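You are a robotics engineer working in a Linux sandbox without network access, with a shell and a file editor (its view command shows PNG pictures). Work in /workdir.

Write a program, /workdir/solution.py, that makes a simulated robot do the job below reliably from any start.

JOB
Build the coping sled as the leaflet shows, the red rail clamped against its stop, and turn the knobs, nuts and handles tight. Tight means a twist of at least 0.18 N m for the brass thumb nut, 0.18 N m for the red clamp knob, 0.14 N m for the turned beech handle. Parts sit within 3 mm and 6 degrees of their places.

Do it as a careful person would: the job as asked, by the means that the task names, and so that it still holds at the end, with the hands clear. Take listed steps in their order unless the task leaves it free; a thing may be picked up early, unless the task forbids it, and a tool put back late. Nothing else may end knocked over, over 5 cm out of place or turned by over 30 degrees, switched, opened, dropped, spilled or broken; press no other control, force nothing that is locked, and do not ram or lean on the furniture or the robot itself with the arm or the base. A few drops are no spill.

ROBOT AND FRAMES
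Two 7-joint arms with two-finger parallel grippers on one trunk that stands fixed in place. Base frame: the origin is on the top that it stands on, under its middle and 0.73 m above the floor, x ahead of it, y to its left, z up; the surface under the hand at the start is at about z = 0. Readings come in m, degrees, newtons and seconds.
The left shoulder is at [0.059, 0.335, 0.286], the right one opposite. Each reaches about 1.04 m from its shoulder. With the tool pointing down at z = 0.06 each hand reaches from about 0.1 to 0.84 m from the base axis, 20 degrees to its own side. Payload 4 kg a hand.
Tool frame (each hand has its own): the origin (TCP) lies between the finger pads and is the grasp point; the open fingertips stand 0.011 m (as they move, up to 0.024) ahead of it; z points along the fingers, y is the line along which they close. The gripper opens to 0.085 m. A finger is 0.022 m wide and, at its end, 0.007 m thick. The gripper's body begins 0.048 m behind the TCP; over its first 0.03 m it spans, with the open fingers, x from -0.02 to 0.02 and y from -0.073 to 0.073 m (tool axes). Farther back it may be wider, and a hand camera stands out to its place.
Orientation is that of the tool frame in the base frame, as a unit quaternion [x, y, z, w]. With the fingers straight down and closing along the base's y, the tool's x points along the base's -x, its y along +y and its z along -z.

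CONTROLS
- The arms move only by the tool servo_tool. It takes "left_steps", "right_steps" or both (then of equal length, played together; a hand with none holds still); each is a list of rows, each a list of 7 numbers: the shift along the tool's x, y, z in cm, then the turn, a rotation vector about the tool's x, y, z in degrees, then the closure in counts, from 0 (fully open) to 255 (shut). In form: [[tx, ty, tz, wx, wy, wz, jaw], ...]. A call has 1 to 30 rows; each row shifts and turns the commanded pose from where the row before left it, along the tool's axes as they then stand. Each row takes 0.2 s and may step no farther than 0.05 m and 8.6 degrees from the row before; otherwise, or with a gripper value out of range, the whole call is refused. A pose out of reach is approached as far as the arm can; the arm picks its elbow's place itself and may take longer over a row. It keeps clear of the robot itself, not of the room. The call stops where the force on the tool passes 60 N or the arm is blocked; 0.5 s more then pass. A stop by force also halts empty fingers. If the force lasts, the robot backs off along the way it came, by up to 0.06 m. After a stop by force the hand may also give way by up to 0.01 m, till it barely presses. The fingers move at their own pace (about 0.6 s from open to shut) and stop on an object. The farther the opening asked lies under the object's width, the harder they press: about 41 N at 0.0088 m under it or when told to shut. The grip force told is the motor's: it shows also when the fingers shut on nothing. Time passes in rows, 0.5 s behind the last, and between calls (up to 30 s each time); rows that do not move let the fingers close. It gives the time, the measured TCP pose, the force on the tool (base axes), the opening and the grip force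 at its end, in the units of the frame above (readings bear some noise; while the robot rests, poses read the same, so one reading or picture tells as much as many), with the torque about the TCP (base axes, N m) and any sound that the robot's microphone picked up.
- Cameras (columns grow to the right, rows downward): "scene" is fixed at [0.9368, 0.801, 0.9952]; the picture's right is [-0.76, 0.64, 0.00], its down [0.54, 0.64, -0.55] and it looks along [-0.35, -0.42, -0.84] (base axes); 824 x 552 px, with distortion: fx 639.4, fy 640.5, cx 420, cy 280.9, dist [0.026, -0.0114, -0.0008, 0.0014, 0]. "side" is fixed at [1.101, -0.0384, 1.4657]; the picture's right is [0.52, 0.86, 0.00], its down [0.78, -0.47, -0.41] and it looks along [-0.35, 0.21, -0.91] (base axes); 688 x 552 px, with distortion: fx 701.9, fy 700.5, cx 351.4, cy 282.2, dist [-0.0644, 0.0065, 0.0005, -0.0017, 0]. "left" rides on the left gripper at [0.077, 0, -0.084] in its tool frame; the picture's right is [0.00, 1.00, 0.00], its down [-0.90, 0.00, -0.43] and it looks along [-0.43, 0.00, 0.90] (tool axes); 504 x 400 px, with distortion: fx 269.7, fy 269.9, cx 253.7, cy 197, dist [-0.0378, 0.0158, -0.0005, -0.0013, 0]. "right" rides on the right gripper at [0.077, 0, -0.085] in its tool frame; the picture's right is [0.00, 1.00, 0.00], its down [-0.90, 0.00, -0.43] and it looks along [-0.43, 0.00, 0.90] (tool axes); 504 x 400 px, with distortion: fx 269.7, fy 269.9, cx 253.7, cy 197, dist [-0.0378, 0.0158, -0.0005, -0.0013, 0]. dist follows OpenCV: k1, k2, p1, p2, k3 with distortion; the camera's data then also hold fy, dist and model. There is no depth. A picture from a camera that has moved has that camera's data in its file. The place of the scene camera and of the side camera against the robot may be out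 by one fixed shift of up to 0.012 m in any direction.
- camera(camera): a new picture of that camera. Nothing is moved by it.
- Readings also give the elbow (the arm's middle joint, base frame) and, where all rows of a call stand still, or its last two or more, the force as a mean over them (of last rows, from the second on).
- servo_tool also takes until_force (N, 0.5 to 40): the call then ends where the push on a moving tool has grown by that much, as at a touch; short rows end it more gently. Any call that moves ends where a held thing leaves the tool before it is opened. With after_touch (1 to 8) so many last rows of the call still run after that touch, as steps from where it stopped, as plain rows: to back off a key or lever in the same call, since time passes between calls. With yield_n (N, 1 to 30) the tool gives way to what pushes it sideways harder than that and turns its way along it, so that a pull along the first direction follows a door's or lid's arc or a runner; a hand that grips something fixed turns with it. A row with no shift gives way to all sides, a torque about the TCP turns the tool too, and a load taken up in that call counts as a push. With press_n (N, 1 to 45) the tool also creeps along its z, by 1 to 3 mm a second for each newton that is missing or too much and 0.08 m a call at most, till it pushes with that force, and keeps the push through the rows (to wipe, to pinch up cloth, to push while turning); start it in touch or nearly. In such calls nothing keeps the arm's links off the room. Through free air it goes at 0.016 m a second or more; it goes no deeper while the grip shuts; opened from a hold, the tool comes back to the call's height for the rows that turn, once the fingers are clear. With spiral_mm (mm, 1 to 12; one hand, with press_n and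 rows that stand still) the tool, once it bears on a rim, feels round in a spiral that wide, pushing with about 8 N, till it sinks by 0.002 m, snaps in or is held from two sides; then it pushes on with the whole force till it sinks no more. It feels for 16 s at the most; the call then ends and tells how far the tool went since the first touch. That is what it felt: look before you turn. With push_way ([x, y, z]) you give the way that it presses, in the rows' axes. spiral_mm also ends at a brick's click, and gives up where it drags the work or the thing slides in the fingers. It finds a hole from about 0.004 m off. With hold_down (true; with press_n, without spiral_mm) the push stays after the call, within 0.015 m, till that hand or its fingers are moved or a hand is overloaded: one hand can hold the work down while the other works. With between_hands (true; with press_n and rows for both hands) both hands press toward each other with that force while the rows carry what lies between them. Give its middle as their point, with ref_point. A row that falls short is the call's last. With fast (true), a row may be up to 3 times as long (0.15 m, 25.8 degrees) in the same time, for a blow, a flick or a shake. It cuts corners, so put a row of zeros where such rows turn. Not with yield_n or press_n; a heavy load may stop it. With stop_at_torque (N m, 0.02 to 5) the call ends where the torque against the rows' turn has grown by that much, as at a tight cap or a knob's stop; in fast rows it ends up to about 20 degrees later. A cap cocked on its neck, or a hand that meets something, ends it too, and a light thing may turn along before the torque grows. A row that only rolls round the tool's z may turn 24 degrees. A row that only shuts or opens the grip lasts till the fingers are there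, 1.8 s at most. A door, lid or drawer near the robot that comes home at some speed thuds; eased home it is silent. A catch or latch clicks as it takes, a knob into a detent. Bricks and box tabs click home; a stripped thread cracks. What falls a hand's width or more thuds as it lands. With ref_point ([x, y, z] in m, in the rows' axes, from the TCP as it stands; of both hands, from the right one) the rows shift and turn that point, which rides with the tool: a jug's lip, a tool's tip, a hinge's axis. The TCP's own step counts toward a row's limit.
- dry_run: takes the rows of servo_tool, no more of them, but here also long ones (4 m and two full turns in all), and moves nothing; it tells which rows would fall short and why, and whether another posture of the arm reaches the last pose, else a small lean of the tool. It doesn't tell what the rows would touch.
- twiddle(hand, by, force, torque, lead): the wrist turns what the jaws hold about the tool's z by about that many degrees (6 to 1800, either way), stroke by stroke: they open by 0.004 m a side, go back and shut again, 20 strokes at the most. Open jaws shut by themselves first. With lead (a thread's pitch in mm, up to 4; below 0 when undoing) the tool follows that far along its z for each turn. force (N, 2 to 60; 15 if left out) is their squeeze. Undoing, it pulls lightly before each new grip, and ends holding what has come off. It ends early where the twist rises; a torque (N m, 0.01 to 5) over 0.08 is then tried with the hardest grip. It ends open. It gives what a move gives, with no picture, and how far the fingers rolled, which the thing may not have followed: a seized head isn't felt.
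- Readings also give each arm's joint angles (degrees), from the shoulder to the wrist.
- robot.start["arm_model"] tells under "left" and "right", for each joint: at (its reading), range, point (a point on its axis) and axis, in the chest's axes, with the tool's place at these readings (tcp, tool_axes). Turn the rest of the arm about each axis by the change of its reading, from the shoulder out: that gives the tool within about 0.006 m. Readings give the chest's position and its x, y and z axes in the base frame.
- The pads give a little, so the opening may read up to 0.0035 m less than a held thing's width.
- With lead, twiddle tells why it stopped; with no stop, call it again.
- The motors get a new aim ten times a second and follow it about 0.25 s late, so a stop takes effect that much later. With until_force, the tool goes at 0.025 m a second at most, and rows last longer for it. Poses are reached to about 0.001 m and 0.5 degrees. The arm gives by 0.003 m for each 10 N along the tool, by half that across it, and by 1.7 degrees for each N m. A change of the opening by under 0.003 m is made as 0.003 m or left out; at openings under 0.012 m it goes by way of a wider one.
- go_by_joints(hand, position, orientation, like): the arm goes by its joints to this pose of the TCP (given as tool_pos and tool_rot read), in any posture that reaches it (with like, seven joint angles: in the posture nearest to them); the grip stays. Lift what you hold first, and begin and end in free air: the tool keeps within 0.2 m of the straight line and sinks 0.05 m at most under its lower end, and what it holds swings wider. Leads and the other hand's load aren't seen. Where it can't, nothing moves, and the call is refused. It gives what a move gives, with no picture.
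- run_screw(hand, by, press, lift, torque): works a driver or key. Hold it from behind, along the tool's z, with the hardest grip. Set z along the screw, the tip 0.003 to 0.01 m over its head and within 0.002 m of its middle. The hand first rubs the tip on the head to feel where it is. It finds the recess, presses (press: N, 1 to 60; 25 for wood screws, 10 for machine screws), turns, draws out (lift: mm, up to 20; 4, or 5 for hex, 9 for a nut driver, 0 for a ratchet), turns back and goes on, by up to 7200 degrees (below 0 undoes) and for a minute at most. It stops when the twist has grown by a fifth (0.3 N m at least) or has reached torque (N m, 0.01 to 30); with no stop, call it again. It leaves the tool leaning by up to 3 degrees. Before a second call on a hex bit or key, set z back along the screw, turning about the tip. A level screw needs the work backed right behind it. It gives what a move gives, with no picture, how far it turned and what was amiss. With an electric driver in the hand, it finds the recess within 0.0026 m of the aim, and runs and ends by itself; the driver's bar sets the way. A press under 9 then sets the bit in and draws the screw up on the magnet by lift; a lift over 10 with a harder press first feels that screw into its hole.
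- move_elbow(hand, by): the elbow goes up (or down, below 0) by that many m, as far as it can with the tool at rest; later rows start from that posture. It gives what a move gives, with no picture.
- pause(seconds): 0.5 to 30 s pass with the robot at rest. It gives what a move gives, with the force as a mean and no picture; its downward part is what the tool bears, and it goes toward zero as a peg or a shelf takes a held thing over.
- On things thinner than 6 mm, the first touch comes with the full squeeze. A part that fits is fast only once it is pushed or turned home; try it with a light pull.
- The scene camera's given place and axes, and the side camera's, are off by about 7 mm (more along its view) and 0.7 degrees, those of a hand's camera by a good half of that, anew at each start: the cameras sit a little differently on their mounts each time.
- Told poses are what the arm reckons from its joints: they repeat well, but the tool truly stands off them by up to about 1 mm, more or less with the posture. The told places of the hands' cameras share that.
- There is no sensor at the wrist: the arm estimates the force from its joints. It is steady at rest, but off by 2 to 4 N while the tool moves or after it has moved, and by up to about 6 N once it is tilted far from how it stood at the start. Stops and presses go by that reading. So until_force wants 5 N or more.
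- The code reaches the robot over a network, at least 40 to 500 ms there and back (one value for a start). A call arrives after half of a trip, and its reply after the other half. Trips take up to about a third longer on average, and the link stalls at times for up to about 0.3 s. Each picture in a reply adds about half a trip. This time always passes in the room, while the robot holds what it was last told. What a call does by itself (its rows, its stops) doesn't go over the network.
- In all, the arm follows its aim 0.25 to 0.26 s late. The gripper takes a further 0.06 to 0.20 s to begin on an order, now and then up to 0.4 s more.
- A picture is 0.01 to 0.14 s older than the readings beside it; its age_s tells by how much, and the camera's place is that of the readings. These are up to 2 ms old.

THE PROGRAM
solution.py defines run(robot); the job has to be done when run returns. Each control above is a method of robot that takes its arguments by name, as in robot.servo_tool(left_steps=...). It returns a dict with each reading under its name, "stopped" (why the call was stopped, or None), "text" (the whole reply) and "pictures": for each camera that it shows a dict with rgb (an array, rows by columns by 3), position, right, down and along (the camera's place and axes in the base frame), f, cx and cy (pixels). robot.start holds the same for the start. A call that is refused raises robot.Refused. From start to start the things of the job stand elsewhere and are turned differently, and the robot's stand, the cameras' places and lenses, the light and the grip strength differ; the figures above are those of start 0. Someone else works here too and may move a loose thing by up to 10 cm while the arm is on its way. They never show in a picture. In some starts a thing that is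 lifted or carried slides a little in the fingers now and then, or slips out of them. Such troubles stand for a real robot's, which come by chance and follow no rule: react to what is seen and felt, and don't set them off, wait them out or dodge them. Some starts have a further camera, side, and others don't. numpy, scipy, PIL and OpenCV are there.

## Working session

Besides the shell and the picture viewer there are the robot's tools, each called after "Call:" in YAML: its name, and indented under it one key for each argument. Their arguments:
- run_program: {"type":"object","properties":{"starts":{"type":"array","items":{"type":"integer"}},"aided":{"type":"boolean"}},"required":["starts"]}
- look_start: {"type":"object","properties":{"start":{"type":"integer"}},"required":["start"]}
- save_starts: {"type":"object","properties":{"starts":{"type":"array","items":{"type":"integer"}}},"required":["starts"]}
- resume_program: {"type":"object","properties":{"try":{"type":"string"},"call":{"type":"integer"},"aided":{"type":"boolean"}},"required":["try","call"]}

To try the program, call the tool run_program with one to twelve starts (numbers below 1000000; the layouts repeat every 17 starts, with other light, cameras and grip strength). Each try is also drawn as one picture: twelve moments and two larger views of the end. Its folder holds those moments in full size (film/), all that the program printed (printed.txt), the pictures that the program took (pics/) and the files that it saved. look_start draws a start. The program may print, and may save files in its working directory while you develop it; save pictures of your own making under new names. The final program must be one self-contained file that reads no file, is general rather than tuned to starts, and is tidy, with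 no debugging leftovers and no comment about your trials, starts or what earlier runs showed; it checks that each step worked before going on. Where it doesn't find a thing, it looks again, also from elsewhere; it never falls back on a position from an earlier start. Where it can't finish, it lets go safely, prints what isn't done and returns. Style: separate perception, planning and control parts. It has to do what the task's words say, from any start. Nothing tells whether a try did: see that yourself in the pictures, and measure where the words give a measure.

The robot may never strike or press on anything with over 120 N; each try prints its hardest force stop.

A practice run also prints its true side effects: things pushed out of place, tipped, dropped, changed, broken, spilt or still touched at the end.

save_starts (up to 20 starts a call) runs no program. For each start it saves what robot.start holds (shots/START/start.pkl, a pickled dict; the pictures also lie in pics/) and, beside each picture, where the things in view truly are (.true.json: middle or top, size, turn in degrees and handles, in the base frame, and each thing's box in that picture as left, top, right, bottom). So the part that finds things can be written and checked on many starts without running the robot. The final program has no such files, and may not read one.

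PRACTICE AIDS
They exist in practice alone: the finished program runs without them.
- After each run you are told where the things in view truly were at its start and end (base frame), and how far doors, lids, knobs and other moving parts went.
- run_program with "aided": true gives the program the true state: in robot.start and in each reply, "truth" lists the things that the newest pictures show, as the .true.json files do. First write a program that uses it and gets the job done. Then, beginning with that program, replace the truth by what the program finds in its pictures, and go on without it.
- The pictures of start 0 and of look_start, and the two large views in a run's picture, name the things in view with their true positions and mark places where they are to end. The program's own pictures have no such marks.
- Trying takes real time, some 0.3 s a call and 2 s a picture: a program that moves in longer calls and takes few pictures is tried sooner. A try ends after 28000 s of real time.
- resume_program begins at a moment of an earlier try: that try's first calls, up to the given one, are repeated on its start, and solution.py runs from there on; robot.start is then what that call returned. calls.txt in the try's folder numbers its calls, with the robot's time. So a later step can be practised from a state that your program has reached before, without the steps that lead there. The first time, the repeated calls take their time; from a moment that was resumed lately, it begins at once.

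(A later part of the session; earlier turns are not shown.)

```bash
cd /workdir && cat src/00_head.py src/10_geometry.py src/12_hand.py src/14_kit.py
```

```text
"""Builds the coping sled of the leaflet with two arms and their hand cameras.

The file has five parts: geometry (shapes of the kit and of the hand), perception (where things are),
planning (how to take and set them), control (how the arms move and feel) and the job itself.
Lengths are in metres unless a name or a comment says otherwise; shapes are drawn in millimetres.
"""
import functools
import itertools
from dataclasses import dataclass, field, replace

import cv2
import numpy as np
from scipy import ndimage
from scipy.spatial import ConvexHull
from scipy.spatial.transform import Rotation


# ======================================================================================================================
# Geometry
# ======================================================================================================================

MM = 0.001
EAST, NORTH, UP = np.eye(3)


def unit(v):
    v = np.asarray(v, float)
    return v / (np.linalg.norm(v, axis=-1, keepdims=True) + 1e-12)


def turn(axis, degrees):
    """Rotation matrix about an axis."""
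    return Rotation.from_rotvec(unit(axis) * np.radians(degrees)).as_matrix()


def angle_between(a, b):
    return np.degrees(np.arctan2(np.linalg.norm(np.cross(a, b)), np.dot(a, b)))


def swing(a, b):
    """The shortest rotation that takes direction a to direction b."""
    axis = np.cross(a, b)
    if np.linalg.norm(axis) < 1e-9:
        axis = np.cross(a, EAST if abs(a[0]) < 0.9 else NORTH)
    return turn(axis, angle_between(a, b))


def wrap(degrees):
    return (degrees + 180) % 360 - 180


def heading(v):
    return np.degrees(np.arctan2(v[1], v[0]))


class Pose:
    """A rigid transform: rotation R, then shift t."""

    def __init__(self, R=np.eye(3), t=(0, 0, 0)):
        self.R, self.t = np.array(R, float), np.array(t, float)

    def __matmul__(self, other):
        return Pose(self.R @ other.R, self.R @ other.t + self.t)

    def __call__(self, points):
        return np.asarray(points) @ self.R.T + self.t

    def local(self, points):
        return (np.asarray(points) - self.t) @ self.R

    def inverse(self):
        return Pose(self.R.T, -self.R.T @ self.t)

    def shifted(self, by):
        return Pose(self.R, self.t + by)

    def nudged(self, step):
        """Turned about its own origin by step[:3] (radians) and shifted by step[3:], both in the outer frame."""
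        return Pose(Rotation.from_rotvec(step[:3]).as_matrix() @ self.R, self.t + step[3:])

    def step_from(self, other):
        """The nudge that takes the other pose to this one."""
        return np.r_[Rotation.from_matrix(self.R @ other.R.T).as_rotvec(), self.t - other.t]

    @property
    def axis(self):
        return self.R[:, 2]

    @property
    def tilt(self):
        return angle_between(self.axis, UP)


class Solid:
    """A convex piece of a shape."""

    def __init__(self, corners):
        hull = ConvexHull(corners)
        self.corners = corners[hull.vertices]
        self.planes = np.unique(hull.equations.round(6), axis=0)
        self.centre = (self.corners.min(0) + self.corners.max(0)) / 2
        self.radius = np.linalg.norm(self.corners - self.centre, axis=1).max()

    def distance(self, points):
        """How far the points lie outside (below 0: inside); never more than the true distance."""
        return (points @ self.planes[:, :3].T + self.planes[:, 3]).max(-1)

    def hides(self, points, eye, shrink):
        """Which points the solid, made smaller by shrink, hides from the eye."""
        start = points @ self.planes[:, :3].T + self.planes[:, 3] + shrink
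        rate = (eye - points) @ self.planes[:, :3].T
        cross = -start / np.where(np.abs(rate) < 1e-9, 1e-9, rate)
        enter = np.where(rate < 0, cross, 0).max(1)
        leave = np.where(rate >= 0, cross, 1).min(1)
        return enter < leave


class Shape:
    """A rigid body as convex solids, with the creases and round flanks that make its outline in a picture."""

    def __init__(self, spacing=3.0):
        self.spacing = spacing
        self.solids = []
        self.creases = np.zeros((0, 15))  # point, tangent, both faces' normals, both faces' widths, 1 at a hole
        self.flanks = np.zeros((0, 6))  # x, y, z of a section's middle, its radius, the normal's radial and axial part

    def add_creases(self, points, tangents, normals_a, normals_b, width_a, width_b, hole=0):
        columns = [np.broadcast_to(c, (len(points), 3)) for c in
                   (points * MM, tangents, normals_a, normals_b, (width_a * MM, width_b * MM, hole))]
        self.creases = np.vstack([self.creases, np.hstack(columns)])

    def add_solid(self, corners):
        self.solids.append(Solid(np.array(corners, float) * MM))
        return self

    def box(self, size, at=(0, 0, 0)):
        size, at = np.array(size, float), np.array(at, float)
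        axes = np.eye(3)
        for along, a, b in ((0, 1, 2), (1, 2, 0), (2, 0, 1)):
            count = int(np.clip(size[along] / self.spacing, 2, 24))
            line = np.outer((np.arange(count) + 1) / (count + 1) - 0.5, axes[along] * size[along])
            for side_a, side_b in itertools.product((-1, 1), repeat=2):
                edge = at + (side_a * size[a] * axes[a] + side_b * size[b] * axes[b]) / 2 + line
                self.add_creases(edge, axes[along], side_a * axes[a], side_b * axes[b], size[b], size[a])
        return self.add_solid(at + np.array(list(itertools.product((-0.5, 0.5), repeat=3))) * size)

    def ring(self, radius):
        angles = np.linspace(0, 2 * np.pi, int(np.clip(2 * np.pi * radius / self.spacing, 8, 24)), endpoint=False)
        outward = np.c_[np.cos(angles), np.sin(angles), 0 * angles]
        return outward, np.cross(UP, outward)

    def lathe(self, profile, at=(0, 0), rims=(-1, 1)):
        """A convex round body from its (z, radius) profile, with sharp rims at its foot (-1) and its top (1)."""
        profile, middle = np.array(profile, float), np.r_[at, 0.0]
        for (z0, r0), (z1, r1) in zip(profile, profile[1:]):
            count = int(np.clip(np.hypot(z1 - z0, r1 - r0) / self.spacing, 1, 8))
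            share = (np.arange(count) + 0.5) / count
            rows = np.c_[np.tile(at, (count, 1)), z0 + share * (z1 - z0), r0 + share * (r1 - r0)] * MM
            self.flanks = np.vstack([self.flanks, np.c_[rows, np.tile(unit([z1 - z0, r0 - r1]), (count, 1))]])
        for side in rims:
            (z, radius), (z_in, radius_in) = profile[:2] if side < 0 else profile[:-3:-1]
            outward, tangent = self.ring(radius)
            wall = unit(outward * abs(z - z_in) + UP * side * (radius_in - radius))
            self.add_creases(middle + outward * radius + UP * z, tangent, UP * side, wall, 2 * radius, abs(z - z_in))
        angles = np.linspace(0, 2 * np.pi, 12, endpoint=False)
        return self.add_solid([middle + (r * np.cos(a), r * np.sin(a), z) for z, r in profile for a in angles])

    def cylinder(self, radius, z0, z1, at=(0, 0), rims=(-1, 1)):
        return self.lathe([(z0, radius), (z1, radius)], at, rims)

    def hole(self, radius, z, side, at=(0, 0)):
        outward, tangent = self.ring(radius)
        self.add_creases(np.r_[at, z] + outward * radius, tangent, UP * side, UP * side, 2 * radius, 2 * radius, 1)
        return self

    def bore(self, radius, height, at=(0, 0)):
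        return self.hole(radius, height / 2, 1, at).hole(radius, -height / 2, -1, at)

    def star(self, mean, ripple, z0, z1):
        """A six-lobed grip with a lobe along x."""
        angles = np.linspace(0, 2 * np.pi, 48, endpoint=False)
        outline = (mean + ripple * np.cos(6 * angles))[:, None] * np.c_[np.cos(angles), np.sin(angles), 0 * angles]
        tangent = unit(np.roll(outline, -1, 0) - np.roll(outline, 1, 0))
        for side, z in ((-1, z0), (1, z1)):
            self.add_creases(outline + UP * z, tangent, UP * side, np.cross(tangent, UP), 2 * mean, z1 - z0)
        tip = ripple * 1.2
        for lobe in range(6):
            spin = turn(UP, 60 * lobe)
            at = spin[:2, 0] * (mean + ripple - tip)
            sections = np.c_[np.tile(at, (3, 1)), np.linspace(z0, z1, 5)[1:-1], np.full(3, tip)] * MM
            self.flanks = np.vstack([self.flanks, np.c_[sections, np.tile((1, 0), (3, 1))]])
            if lobe < 3:
                half = np.array([outline[k] for k in (-4, -1, 0, 1, 4)]) @ spin.T
                self.add_solid([side * corner + UP * z for corner in half for side in (-1, 1) for z in (z0, z1)])
        return self

    def corners(self):
        return np.vstack([solid.corners for solid in self.solids])

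    def radius(self):
        return np.linalg.norm(self.corners, axis=1).max()

    def core(self):
        """Points spread through the first solid."""
        solid = self.solids[0]
        points = np.random.default_rng(0).uniform(solid.corners.min(0), solid.corners.max(0), (240, 3))
        return points[solid.distance(points) < -0.001][:40]

    def distance(self, points):
        return np.min([solid.distance(points) for solid in self.solids], axis=0)

    def sample(self, count, rng):
        """A shape with only so many of this one's outline points, for quick trials."""
        share = min(count / (len(self.creases) + 2 * len(self.flanks)), 1)
        thinned = Shape()
        thinned.creases, thinned.flanks = (rng.permutation(rows)[:round(len(rows) * share)].astype(np.float32)
                                           for rows in (self.creases, self.flanks))
        return thinned

    def outline(self, eyes):
        """For each eye (in the shape's frame): points, tangents and weights of the edges that face it."""
        eyes = eyes[:, None, :]
        points, tangents, normal_a, normal_b = (self.creases[:, k:k + 3] for k in (0, 3, 6, 9))
        sight = eyes - points
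        span = np.linalg.norm(sight, axis=-1)
        facing_a, facing_b = ((sight * normal).sum(-1) / span for normal in (normal_a, normal_b))
        weight = (np.maximum(facing_a, facing_b) > 0.02) * 1.0
        for facing, width in ((facing_a, self.creases[:, 12]), (facing_b, self.creases[:, 13])):
            weight *= np.where((facing > 0) & (facing * width < 0.009 * span), 0.3, 1)  # a face seen as a mere sliver
        all_points, all_tangents = [np.broadcast_to(points, sight.shape)], [np.broadcast_to(tangents, sight.shape)]
        weights = [weight]
        middle, (radius, radial, axial) = self.flanks[:, :3], self.flanks[:, 3:].T
        offset = eyes - middle
        cosine = (radius - axial * offset[..., 2] / radial) / (np.hypot(offset[..., 0], offset[..., 1]) + 1e-9)
        for side in (-1, 1):
            angle = np.arctan2(offset[..., 1], offset[..., 0]) + side * np.arccos(cosine.clip(-1, 1))
            outward = np.stack([np.cos(angle), np.sin(angle), 0 * angle], -1)
            all_points.append(middle + outward * radius[:, None])
            all_tangents.append(UP * radial[:, None] - outward * axial[:, None])
            weights.append((np.abs(cosine) < 0.9) * (np.abs(unit(offset)[..., 2]) < 0.97) * 1.0)
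        return np.hstack(all_points), np.hstack(all_tangents), np.hstack(weights)


@dataclass(eq=False)
class Thing:
    """A shape at a place in the room."""
    name: str
    shape: Shape
    pose: Pose
    score: float = 0.0

    def at(self, pose):
        return replace(self, pose=pose)

    def distance(self, points):
        return self.shape.distance(self.pose.local(points))

    @property
    def corners(self):
        return self.pose(self.shape.corners)


FULL_OPENING = 0.085
PAD_LENGTH = 0.0375


def fingertip(width):
    """How far the fingertips stand ahead of the TCP at this opening."""
    return 0.011 + np.sqrt(0.0575 ** 2 - (0.037 - (FULL_OPENING - width) / 2) ** 2) - 0.044


def finger_shape(width, pad=(21.9, 6.7, 37.4), ahead=0.2, gap=0.1):
    """The pads and their linkages in the tool's frame."""
    inner, tip = width / 2 / MM + gap, fingertip(width) / MM + ahead
    shape = Shape(spacing=2.0)
    for side in (-1, 1):
        shape.box(pad, (0, side * (inner + pad[1] / 2), tip - pad[2] / 2))
        back = [(inner + 7, tip - 1), (inner + 12, tip - 10), (inner + 15, tip - 38), (inner + 7, tip - 38)]
        inner_link = [(inner + 2, tip - 40), (inner + 13, tip - 40), (inner + 16, tip - 50), (20, -82), (6, -80)]
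        outer_link = [(inner + 13, tip - 40), (inner + 30, tip - 47), (inner + 33, tip - 56), (70, -90), (20, -85)]
        for section, half in ((back, 7.5), (inner_link, 19.5), (outer_link, 14)):
            shape.add_solid([(x, side * y, z) for y, z in section for x in (-half, half)])
    return shape.add_solid(list(itertools.product((-31, 31), (-38, 38), (-64, -100))))


BASE_TOP, MAT_TOP = 12.0, 8.5  # mm
CLAMP_STUDS = [(side * 38.5, -20) for side in (-1, 1)]
DOWELS = [(side * 38.5, -62) for side in (-1, 1)]
VISOR_STUDS = [(side * 115, 66) for side in (-1, 1)]
HANDLE_STUDS = [(side * 115, -48) for side in (-1, 1)]
PEG_HOLES = [(38.5, 22), (38.5, 64)]
MAT_PINS = [(117, -96), (57, -96), (117, -36), (57, -36), (-3, -36), (-63, -36), (117, 24), (57, 24),
            (112, 92), (32, 92), (-115, 24), (-115, 92)]


def base_shape():
    shape = Shape().box((289.6, 179.6, BASE_TOP), (0, 0, BASE_TOP / 2)).box((31.8, 9.8, 10), (0, -82, 17))
    for places, radius, top in ((CLAMP_STUDS, 3.5, 56), (DOWELS, 3.5, 21.5), (VISOR_STUDS, 2.8, 74),
                                (HANDLE_STUDS, 3.3, 24)):
        for at in places:
            shape.lathe([(BASE_TOP, radius), (top - 1, radius), (top, radius - 0.6)], at, rims=(1,))
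    for at in PEG_HOLES:
        shape.hole(4.0, BASE_TOP, 1, at)
    return shape


def pin_mat_shape():
    shape = Shape().box((309.6, 249.6, MAT_TOP), (0, 0, MAT_TOP / 2))
    for at in MAT_PINS:
        shape.cylinder(2.3, MAT_TOP, 22, at, rims=(1,))
    return shape


def block_mat_shape():
    shape = Shape().box((309.6, 249.6, MAT_TOP), (0, 0, MAT_TOP / 2))
    for y in (50, 100):
        shape.box((22, 22, 32), (-110, y, MAT_TOP + 16)).hole(4.1, MAT_TOP + 32, 1, (-110, y))
    for x in (-60, 60):
        shape.add_solid(list(itertools.product((x - 4, x + 4), (-122, -68), (MAT_TOP, 18.5))))
    return shape


def block_shape(size, hole_radius=0.0, hole_y=0.0):
    shape = Shape(spacing=4.0).box(size)
    for side in (-1, 1) if hole_radius else ():
        shape.bore(hole_radius, size[2], (0, side * hole_y))
    return shape


def ring_shape(radius, height, hole_radius):
    return Shape().cylinder(radius, -height / 2, height / 2).bore(hole_radius, height)


def handle_shape():
    shape = Shape().lathe([(-12, 9.5), (8, 15), (25, 14.5), (32, 11), (35, 6)], rims=(1,))
    return shape.lathe([(-35, 13), (-12, 9.5)], rims=(-1,)).hole(4, -35, -1)


@dataclass
class Kind:
    """A sort of thing. A shape's first solid has its colour; blocks are long along y, round things stand along z."""
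    shape: Shape
    colour: str
    count: int = 1
    form: str = "round"  # or "block", or "board" for what always lies flat on the bench
    either_way_up: bool = False

    @property
    def height(self):
        return np.ptp(self.shape.corners[:, 2])


KINDS = {
    "base": Kind(base_shape(), "blue", form="board"),
    "pin mat": Kind(pin_mat_shape(), "mat", form="board"),
    "block mat": Kind(block_mat_shape(), "mat", form="board"),
    "visor": Kind(block_shape((47.7, 280, 7.7), 3.4, 115), "amber", 1, "block", True),
    "rail": Kind(block_shape((36.1, 166, 21)), "orange", 1, "block", True),
    "fence": Kind(block_shape((39.9, 76, 11.6), 4.0, 21), "walnut", 2, "block", True),
    "backer": Kind(block_shape((36.1, 76, 21.6), 4.0, 21), "pine", 1, "block", True),
    "knob": Kind(Shape().star(19, 3, 0, 13).cylinder(10, -13, 0, rims=(-1,)).hole(4, -13, -1), "red", 2),
    "handle": Kind(handle_shape(), "beech", 2),
    "nut": Kind(Shape().cylinder(13.1, -3, 8).cylinder(7, -8, -3, rims=(-1,)).bore(2.7, 16), "brass", 2),
    "peg": Kind(Shape().cylinder(7.8, 8.5, 21.5).cylinder(3.6, -21.5, 8.5, rims=(-1,)), "yellow", 2),
    "washer": Kind(ring_shape(10, 4.8, 3.8), "white", 2, either_way_up=True),
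    "collar": Kind(ring_shape(10, 9.8, 4.5), "black", 2, either_way_up=True),
    "bar": Kind(block_shape((26, 115.2, 11.5), 4.1, 38.5), "metal", 1, "block", True),
    "pillar": Kind(ring_shape(9, 40, 3.4), "metal", 2, either_way_up=True),
}
```

```bash
cd /workdir && cat src/20_camera.py src/22_fit.py src/24_search.py
```

```text
# ======================================================================================================================
# Perception
# ======================================================================================================================

class View:
    """One picture of a hand camera, with the pose of its tool and what hides part of it."""

    def __init__(self, picture, mount, width):
        self.rgb = np.asarray(picture["rgb"])
        self.smooth = cv2.GaussianBlur(self.rgb.astype(np.float32), (0, 0), 0.6)
        left, _, right = np.linalg.svd(np.array([picture[k] for k in ("right", "down", "along")], float).T)
        self.told = Pose(left @ right, picture["position"])
        self.focal = np.array([picture["f"], picture.get("fy", picture["f"])])
        self.middle = np.array([picture["cx"], picture["cy"]])
        self.distortion = np.array(picture.get("dist", np.zeros(5)), float)
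        self.mount, self.width = mount, width
        self.slack = Pose()  # how far the arm stood off its told pose for this picture

    @property
    def pose(self):
        return self.told @ self.slack @ self.mount.error

    def pixels(self, local):
        """Pixel positions of points given in the camera's frame."""
        depth = np.maximum(local[..., 2], 1e-3)
        x, y = (local[..., 0] / depth).clip(-2, 2), (local[..., 1] / depth).clip(-2, 2)
        k1, k2, p1, p2, k3 = self.distortion[:5]
        r2 = x * x + y * y
        gain = 1 + r2 * (k1 + r2 * (k2 + r2 * k3))
        bent = np.stack([x * gain + 2 * p1 * x * y + p2 * (r2 + 2 * x * x),
                         y * gain + 2 * p2 * x * y + p1 * (r2 + 2 * y * y)], -1)
        return bent * self.focal + self.middle

    def project(self, points):
        return self.pixels(self.pose.local(points))

    def inside(self, pixels, margin):
        rows, columns = self.rgb.shape[:2]
        return ((pixels >= margin) & (pixels <= np.array([columns, rows]) - 1 - margin)).all(-1)

    def sample(self, image, pixels):
        pixels = pixels.astype(np.float32)
        return cv2.remap(image, pixels[..., 0], pixels[..., 1], cv2.INTER_LINEAR, borderMode=cv2.BORDER_REPLICATE)

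    def nearest_edges(self, pixels, normals, reach):
        """Along each normal: the offset (px) to the clearest edge nearby and how clear it is (0 to 1)."""
        steps = np.arange(-reach - 1.0, reach + 1.1, 0.5)
        line = pixels[:, None] + steps[:, None] * normals[:, None]
        aside = normals[:, None, ::-1] * (1, -1)
        before, here, after = (self.sample(self.smooth, line + k * aside) for k in (-1, 0, 1))
        profile = (before + here + after) / 3
        slope = np.linalg.norm(profile[:, 2:] - profile[:, :-2], axis=-1)
        along = np.linalg.norm(after - before, axis=-1)[:, 2:-2] / 2
        peak, floor = slope[:, 1:-1], 4 + 0.04 * profile[:, 2:-2].mean(-1)
        clearness = peak ** 2 / (peak ** 2 + floor ** 2 + 2 * along ** 2)
        is_peak = (peak >= slope[:, :-2]) & (peak > slope[:, 2:])
        merit = is_peak * clearness * peak ** 0.3 * np.exp(-(steps[2:-2] / reach) ** 2)
        rows, best = np.arange(len(pixels)), merit.argmax(1)
        low, top, high = (slope[rows, best + k] for k in range(3))
        offset = steps[best + 2] + (0.25 * (low - high) / np.minimum(low - 2 * top + high, -1e-6)).clip(-0.5, 0.5)
        return offset, clearness[rows, best] * is_peak[rows, best]


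@dataclass
class Edges:
    """The outline points of a thing that one view should show, and where it does show edges."""
    points: np.ndarray  # in the base frame
    gradients: np.ndarray  # pixels across the edge for each metre that a point moves
    offsets: np.ndarray  # pixels from the point to the edge that was seen
    clearness: np.ndarray
    expected: np.ndarray
    index: np.ndarray

    def weights(self, scale):
        return self.expected * self.clearness / (1 + (self.offsets / scale) ** 2) ** 2

    def rows(self, about):
        """How the offsets answer to a turn about a point and to a shift."""
        return np.hstack([np.cross(self.points - about, self.gradients), self.gradients])


def hidden(points, eye, things, shrink=0.0006):
    """Which points lie behind one of the things."""
    result = np.zeros(len(points), bool)
    if len(points):
        middle = points.mean(0)
        spread = np.linalg.norm(points - middle, axis=1).max()
        for thing in things:
            own_eye, own_middle = thing.pose.local(eye), thing.pose.local(middle)
            ray = own_eye - own_middle
            for solid in thing.shape.solids:
                nearest = own_middle + ray * min(max((solid.centre - own_middle) @ ray / (ray @ ray), 0), 1)
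                if np.linalg.norm(solid.centre - nearest) < solid.radius + spread:
                    result |= solid.hides(thing.pose.local(points), own_eye, shrink)
    return result


def find_edges(thing, view, others, reach):
    camera = view.pose
    points, tangents, expected = (a[0] for a in thing.shape.outline(thing.pose.local(camera.t)[None]))
    points, tangents = thing.pose(points), tangents @ thing.pose.R.T
    pixels = view.project(points)
    index = np.flatnonzero((expected > 0) & view.inside(pixels, 3))
    index = index[~view.blind[pixels[index, 1].round().astype(int), pixels[index, 0].round().astype(int)]]
    index = index[~hidden(points[index], camera.t, [thing])]
    index = index[~hidden(points[index], camera.t, others, -0.0008)]
    points, tangents, pixels = points[index], tangents[index], pixels[index]
    if not len(index):
        return Edges(points, points, *np.zeros((3, 0)), index)
    jacobian = (view.project(points[:, None] + 1e-4 * np.eye(3)) - pixels[:, None]) / 1e-4
    normals = unit(np.einsum("nk,nkp->np", tangents, jacobian))[:, ::-1] * (1, -1)
    offsets, clearness = view.nearest_edges(pixels, normals, reach)
    return Edges(points, np.einsum("nkp,np->nk", jacobian, normals), offsets, clearness, expected[index], index)


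class Mount:
    """Where a hand's camera sits on its tool: as told, and the error that the pictures show."""

    def __init__(self, told):
        self.told, self.error = told, Pose()


def blind_spots(view, margin=3):
    """The pixels that the hand itself covers."""
    mask = np.zeros(view.rgb.shape[:2], np.uint8)
    camera = view.mount.told @ view.mount.error
    for solid in finger_shape(view.width).solids:
        local = camera.local(solid.corners)
        pixels = local[:, :2] / np.maximum(local[:, 2:], 0.005) * view.focal + view.middle
        cv2.fillConvexPoly(mask, cv2.convexHull(pixels.round().astype(np.int32)), 1)
    return cv2.dilate(mask, np.ones((2 * margin + 1,) * 2, np.uint8)) > 0


def fingers_in(view):
    return Thing("fingers", finger_shape(view.width), view.told @ view.slack @ view.mount.told.inverse())


def fit(thing, views, others=(), prior=None, reaches=(5, 3, 2, 2, 1.5)):
    """Moves a thing until its outline lies on the edges in the views. The prior gives (rows, misses) for a pose."""
    for reach in reaches:
        normal, right = np.diag([30.0] * 3 + [3e4] * 3), np.zeros(6)
        for view in views:
            edges = find_edges(thing, view, others, reach)
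            rows, weights = edges.rows(thing.pose.t), edges.weights(0.7 * reach)
            normal += rows.T @ (rows * weights[:, None])
            right += rows.T @ (edges.offsets * weights)
        if prior:
            rows, misses = prior(thing.pose)
            normal += rows.T @ rows
            right += rows.T @ misses
        thing = thing.at(thing.pose.nudged(np.linalg.solve(normal, right)))
    return thing


# Each colour as the middle and the spread of log(R/G), log(G/B) and log brightness, with the mats' grey as zero.
COLOURS = {
    "bench": ((0.20, 0.21, 0.0), (0.035, 0.03, 0.25)),
    "mat": ((0.0, 0.0, 0.0), (0.03, 0.025, 0.14)),
    "blue": ((-0.15, -0.17, 0.0), (0.06, 0.05, 0.4)),
    "amber": ((0.33, 0.54, 0.0), (0.04, 0.06, 0.3)),
    "orange": ((0.72, 0.38, -0.1), (0.1, 0.06, 0.4)),
    "walnut": ((0.38, 0.30, -0.25), (0.04, 0.04, 0.35)),
    "pine": ((0.13, 0.30, 0.45), (0.06, 0.06, 0.3)),
    "red": ((0.95, 0.12, -0.1), (0.2, 0.08, 0.4)),
    "beech": ((0.28, 0.40, 0.2), (0.05, 0.06, 0.3)),
    "brass": ((0.27, 0.95, -0.2), (0.09, 0.2, 0.6)),
    "yellow": ((0.22, 1.0, 0.3), (0.11, 0.35, 0.4)),
    "white": ((0.02, 0.05, 0.6), (0.04, 0.04, 0.17)),
    "black": ((0.06, 0.05, -0.8), (0.05, 0.05, 0.3)),
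    "metal": ((0.04, 0.04, 0.15), (0.05, 0.05, 0.5)),
}
EDGE_DIRECTIONS = 8


def tints(view):
    logs = np.log(view.smooth + 8)
    return np.dstack([logs[..., 0] - logs[..., 1], logs[..., 1] - logs[..., 2], logs.mean(-1)])


def colour_cast(views):
    """A camera's colour cast, from the bare bench and the mats, which fill most of its pictures."""
    seen = np.vstack([tints(view)[~view.blind][::7, :2] for view in views])
    cast = np.zeros(2)
    for radius in (0.14, 0.09, 0.05, 0.04):
        misses = np.vstack([seen - COLOURS[name][0][:2] - cast for name in ("bench", "mat")])
        cast += np.median(misses[np.linalg.norm(misses, axis=1) < radius], axis=0)
    return cast


def colour_maps(view, mats):
    """For each colour: how sure it is at each pixel that this colour and not the ground shows there."""
    values = tints(view)
    values[..., :2] -= view.mount.cast
    light = np.where(view.blind, np.median(values[..., 2][~view.blind]), values[..., 2])
    small = cv2.medianBlur((light[::4, ::4] * 45).astype(np.uint8), 25)
    values[..., 2] -= cv2.resize(small, light.shape[::-1]) / 45
    density = {}
    for name, (middle, spread) in COLOURS.items():
        miss = (((values - np.float32(middle)) / np.float32(spread)) ** 2).sum(-1)
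        density[name] = (1 + miss / 6) ** -4.5 / np.prod(spread)
    if mats:
        on_mat = np.zeros(light.shape, np.uint8)
        for mat in mats:
            corners = mat.pose(mat.shape.solids[0].corners)
            border = np.vstack([np.linspace(a, b, 12) for a, b in itertools.combinations(corners, 2)])
            border = border[view.pose.local(border)[:, 2] > 0.03]
            if len(border) > 2:
                cv2.fillConvexPoly(on_mat, cv2.convexHull(view.project(border).round().astype(np.int32)), 1)
        density["mat"] *= np.where(on_mat, 1, 0.02)
    ground = 2 * (density["bench"] + density["mat"]) + density["blue"] + 3
    maps = {name: value / (value + ground) for name, value in density.items()}
    maps.update({name: 2 * density[name] / (ground + density["blue"]) for name in ("bench", "mat", "blue")})
    return {name: (value * 255).astype(np.uint8) for name, value in maps.items()}


def edge_distances(view):
    """For each of several directions: how far (in quarter pixels) each pixel lies from an edge of that direction."""
    logs = cv2.GaussianBlur(np.sqrt(view.smooth + 4), (0, 0), 0.7)
    across, down = cv2.Sobel(logs, -1, 1, 0), cv2.Sobel(logs, -1, 0, 1)
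    channel = (across ** 2 + down ** 2).argmax(-1)[..., None]
    across, down = (np.take_along_axis(g, channel, -1)[..., 0] * 200 for g in (across, down))
    noise = np.median(np.hypot(across, down))
    low = max(2.2 * noise, 110)
    edges = cv2.Canny(across.astype(np.int16), down.astype(np.int16), low, 1.8 * low, L2gradient=True) > 0
    direction = (np.arctan2(down, across) / np.pi + 0.5) * EDGE_DIRECTIONS
    maps = []
    for k in range(EDGE_DIRECTIONS):
        alike = np.abs((direction - k + EDGE_DIRECTIONS / 2) % EDGE_DIRECTIONS - EDGE_DIRECTIONS / 2) < 0.95
        maps.append(cv2.distanceTransform((~(edges & alike)).astype(np.uint8), cv2.DIST_L2, 3))
    return (np.array(maps) * 4).clip(0, 255).astype(np.uint8)


def lookup(view, pixels):
    """Row and column of each pixel, and whether the view really shows the room there."""
    rows = (pixels[..., 1] + 0.5).clip(0, view.rgb.shape[0] - 1).astype(np.int32)
    columns = (pixels[..., 0] + 0.5).clip(0, view.rgb.shape[1] - 1).astype(np.int32)
    return rows, columns, view.inside(pixels, 1) & ~view.blind[rows, columns]


def best_views(views, thing, count):
    """The views that show a thing largest and most fully."""
    points = thing.pose(thing.shape.core)
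    merit = [lookup(view, view.project(points))[2].mean() ** 2 / np.linalg.norm(view.pose.t - thing.pose.t)
             for view in views]
    return [views[k] for k in np.argsort(merit)[::-1][:count] if merit[k] > 0.25 * max(merit) > 0]


def rough_scores(kind, rotations, shifts, views, blur, rng):
    """How well each of many poses agrees with edges and colour in the views."""
    core = kind.shape.core.astype(np.float32)
    edge_sum, edge_count, colour_sum, colour_count = np.zeros((4, len(shifts)))
    for view in views:
        camera = view.pose
        turned = (camera.R.T @ rotations).transpose(0, 2, 1).astype(np.float32)
        origin = camera.local(shifts)[:, None].astype(np.float32)
        points, tangents, weight = kind.shape.sample(100, rng).outline(-(turned @ origin[:, 0, :, None])[..., 0])
        points, tangents = points @ turned + origin, tangents @ turned
        run = tangents[..., :2] * points[..., 2:] - points[..., :2] * tangents[..., 2:]
        direction = np.rint(np.arctan2(run[..., 1], run[..., 0]) * (EDGE_DIRECTIONS / np.pi)).astype(np.int32)
        rows, columns, shown = lookup(view, view.pixels(points))
        distance = view.distances[direction % EDGE_DIRECTIONS, rows, columns] / np.float32(4 * blur)
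        edge_sum += (weight * shown / (1 + distance ** 2)).sum(1)
        edge_count += (weight * (0.3 + 0.7 * shown)).sum(1)
        rows, columns, shown = lookup(view, view.pixels(core @ turned + origin))
        colour_sum += (view.colours[kind.colour][rows, columns] * shown).sum(1) / 255
        colour_count += shown.sum(1)
    colour_weight = 0.3 if kind.colour == "metal" else 0.25 * blur
    return edge_sum / (edge_count + 5) + colour_weight * colour_sum / (colour_count + 5)


def judge(thing, views, others):
    """Sets the thing's score (the share of its outline that shows, less for a wrong colour); gives the evidence."""
    matched = expected = 0.0
    colours = []
    core = thing.pose(thing.shape.core)
    for view in views:
        edges = find_edges(thing, view, others, 2)
        matched += (edges.expected * edges.clearness * np.exp(-edges.offsets ** 2 / 1.3)).sum()
        expected += edges.expected.sum()
        rows, columns, shown = lookup(view, view.project(core))
        shown &= ~hidden(core, view.pose.t, others)
        colours += list(view.colours[KINDS[thing.name].colour][rows, columns][shown] / 255)
    colour = np.sum(colours) / (len(colours) + 3)
    enough = 0.15 if KINDS[thing.name].colour == "metal" else 0.5
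    thing.score = matched / (expected + 5) * (0.4 + 0.6 * min(colour / enough, 1))
    return (thing.score - 0.3) * expected


def ground_height(points, boards):
    """The height of the bench, a mat or the base under each point."""
    height = np.zeros(points.shape[:-1])
    for board in boards:
        low, high = board.shape.solids[0].corners.min(0), board.shape.solids[0].corners.max(0)
        local = board.pose.local(points)[..., :2]
        height = np.where(((local > low[:2]) & (local < high[:2])).all(-1), high[2], height)
    return height


def resting_poses(kind, spot, spread, boards, count, rng):
    """Random poses in which a thing might rest near a spot."""
    if kind.form == "round":
        tilt = rng.choice([0, 180, 90, 82, -1], count, p=[0.25, 0.1, 0.3, 0.05, 0.3])
        tilt = np.where(tilt < 0, np.degrees(np.arccos(rng.uniform(-1, 1, count))), tilt)
        spin = rng.uniform(0, 360, count)
    elif kind.form == "block":
        tilt = rng.choice([0, 90, -1], count, p=[0.6, 0.1, 0.3])
        spin = np.where(tilt == 90, 0, rng.uniform(0, 360, count))
        tilt = np.where(tilt < 0, rng.uniform(0, 25, count), tilt)
    else:
        tilt = spin = np.zeros(count)
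    rotations = Rotation.from_euler("ZYZ", np.c_[rng.uniform(0, 360, count), tilt, spin], degrees=True).as_matrix()
    shifts = np.c_[spot[:2] + rng.normal(0, spread, (count, 2)), np.zeros(count)]
    if kind.form != "board":
        shifts -= (rotations @ kind.shape.solids[0].centre) * (1, 1, 0)
        corners = kind.shape.corners @ rotations.transpose(0, 2, 1) + shifts[:, None]
        under = np.where(tilt % 90 == 0, ground_height(shifts, boards), rng.uniform(0, 0.006, count))
        shifts[:, 2] = under - corners[..., 2].min(1)
        shifts[:, 2] += (rng.random(count) < 0.3) * rng.uniform(0, 0.012, count)
    return rotations, shifts


def on_bench(pose):
    """The prior of a board: level, with its underside at z = 0."""
    rows = np.eye(6)[[0, 1, 5]] * np.array([[1e4], [1e4], [1e5]])
    return rows, rows @ np.r_[Rotation.from_matrix(swing(pose.axis, UP)).as_rotvec(), 0, 0, -pose.t[2]]


def find_near(name, spot, views, others, rng, effort=1.0):
    """The best fitting pose of a kind of thing near a spot, by evolving a crowd of poses and then fitting the best."""
    kind = KINDS[name]
    size = kind.shape.radius
    boards = [other for other in others if KINDS[other.name].form == "board"]
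    views = best_views(views, Thing(name, kind.shape, Pose(t=spot)), 5)
    if len(views) < 2:
        return None
    rotations, shifts = resting_poses(kind, spot, 0.002 + 0.12 * size, boards, int(900 * effort), rng)
    free = np.array([0, 0, 1, 1, 1, 0]) if kind.form == "board" else np.array([0.6, 0.6, 1, 1, 1, 0.7])
    families, children = 12, int(14 * effort)
    blurs = (8, 8, 5, 4, 3, 2, 2, 1.5) if size > 0.07 else (4, 3, 3, 2, 2, 1.5, 1.5)
    for k, blur in enumerate(blurs):
        scores = rough_scores(kind, rotations, shifts, views, blur, rng)
        if k == 0:
            best = np.argsort(-scores)[:families]
        else:
            best = scores.reshape(families, -1).argmax(1) + np.arange(families) * children
        parents = [Pose(rotations[j], shifts[j]) for j in best[np.argsort(-scores[best])]]
        steps = rng.normal(size=(families, children, 6)) * free * blur * 0.0005 * np.repeat([1 / size, 1], 3)
        steps[:, 0] = 0
        steps = steps.reshape(-1, 6)
        rotations = Rotation.from_rotvec(steps[:, :3]).as_matrix() @ np.repeat([p.R for p in parents], children, 0)
        shifts = steps[:, 3:] + np.repeat([p.t for p in parents], children, 0)
    starts = []
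    for pose in parents:
        if len(starts) < 3 and not any(same_pose(kind, pose, other, 0.004, 20) for other in starts):
            starts.append(pose)
    if kind.form == "board":
        starts = [Pose(starts[0].R @ turn(UP, yaw), starts[0].t) for yaw in (0, 90, 180, 270)] + starts[1:]
    near = neighbours(starts[0].t, size, others)
    found = [fit(Thing(name, kind.shape, pose), views, near, on_bench if kind.form == "board" else None,
                 (8, 5, 3, 2, 1.5) if size > 0.07 else (3, 2, 2, 1.5)) for pose in starts]
    best = max(found, key=lambda thing: judge(thing, views, near))
    if kind.form == "round" and not kind.either_way_up:
        flipped = fit(best.at(flip(best)), views, near, None, (3, 2, 2, 1.5))
        best = max((best, flipped), key=lambda thing: judge(thing, views, near))
    return best


def flip(thing):
    """The pose with the coloured solid in the same place but the other way up."""
    centre = thing.shape.solids[0].centre * (thing.name != "handle")
    return thing.pose @ Pose(turn(EAST, 180), 2 * centre)


def same_pose(kind, a, b, shift, degrees):
    axis = 2 if kind.form == "round" else 1
    apart = angle_between(a.R[:, axis], b.R[:, axis])
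    if kind.either_way_up:
        apart = min(apart, 180 - apart)
    return np.linalg.norm(a.t - b.t) < shift and apart < degrees


def neighbours(spot, size, things):
    return [thing for thing in things if np.linalg.norm(thing.pose.t - spot) < thing.shape.radius + size + 0.06]


def likely_spots(name, views, known, area, count):
    """Places in the area where the views agree on the thing's colour and no known thing explains it."""
    kind = KINDS[name]
    step = 0.006 if kind.form == "board" else 0.003
    grid = np.stack(np.meshgrid(np.arange(*area[0], step), np.arange(*area[1], step), [0.0], indexing="ij"), -1)[:, :, 0]
    ground = ground_height(grid, [thing for thing in known if KINDS[thing.name].form == "board"])
    extent = np.ptp(kind.shape.solids[0].corners, axis=0)
    heights = {0.008} if kind.form == "board" else {min(extent) / 2, kind.height / 2 + kind.shape.solids[0].centre[2]}
    if name in ("washer", "visor", "pillar"):
        heights.add(kind.height * 0.9 + 0.008 * (name != "pillar"))
    merit = np.zeros(grid.shape[:2])
    for height in heights:
        points = grid + (ground + height)[..., None] * UP
        total, seen = np.zeros((2,) + merit.shape)
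        for view in views:
            rows, columns, shown = lookup(view, view.project(points))
            weight = shown / ((points - view.pose.t) ** 2).sum(-1) * 0.08
            total += weight * view.colours[kind.colour][rows, columns] / 255
            seen += weight
        share = total / (seen + 0.7)
        for thing in known:
            if KINDS[thing.name].form != "board" or kind.form == "board":
                close = np.linalg.norm(points - thing.pose.t, axis=-1) < thing.shape.radius + 0.02
                flat = points[close] * (1, 1, 0) + UP * thing.pose(thing.shape.solids[0].centre)[2]
                share[close] *= thing.distance(flat) > 0.003
        merit = np.maximum(merit, cv2.GaussianBlur(share, (0, 0), 0.28 * np.sqrt(extent[0] * extent[1]) / step))
    peaks = np.argwhere((merit == ndimage.maximum_filter(merit, 7)) & (merit > 0.03))
    peaks = sorted(map(tuple, peaks), key=lambda cell: -merit[cell])[:count]
    return [grid[cell] + UP * (ground[cell] + 0.012) for cell in peaks]


def overlaps(thing, other):
    """Whether two finds claim the same space."""
    core = thing.pose(thing.shape.core)
    return (other.distance(core) < 0).mean() > 0.2 or (thing.distance(other.pose(other.shape.core)) < 0).mean() > 0.2


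def find_all(name, wanted, views, known, area, rng, sure=0.55, least=0.4):
    """Up to so many things of one kind in the area, besides those already known."""
    found = []
    for spot in likely_spots(name, views, known, area, wanted + 10):
        if sum(thing.score > sure for thing in found) >= wanted:
            break
        if any(thing.score > sure and thing.distance(spot[None])[0] < 0.004 for thing in found):
            continue
        thing = find_near(name, spot, views, known, rng)
        if thing and thing.score > least and not any(overlaps(thing, other) for other in known):
            if all(thing.score > other.score for other in found if overlaps(thing, other)):
                found = [other for other in found if not overlaps(thing, other)] + [thing]
    return sorted(found, key=lambda thing: -thing.score)[:wanted]
```

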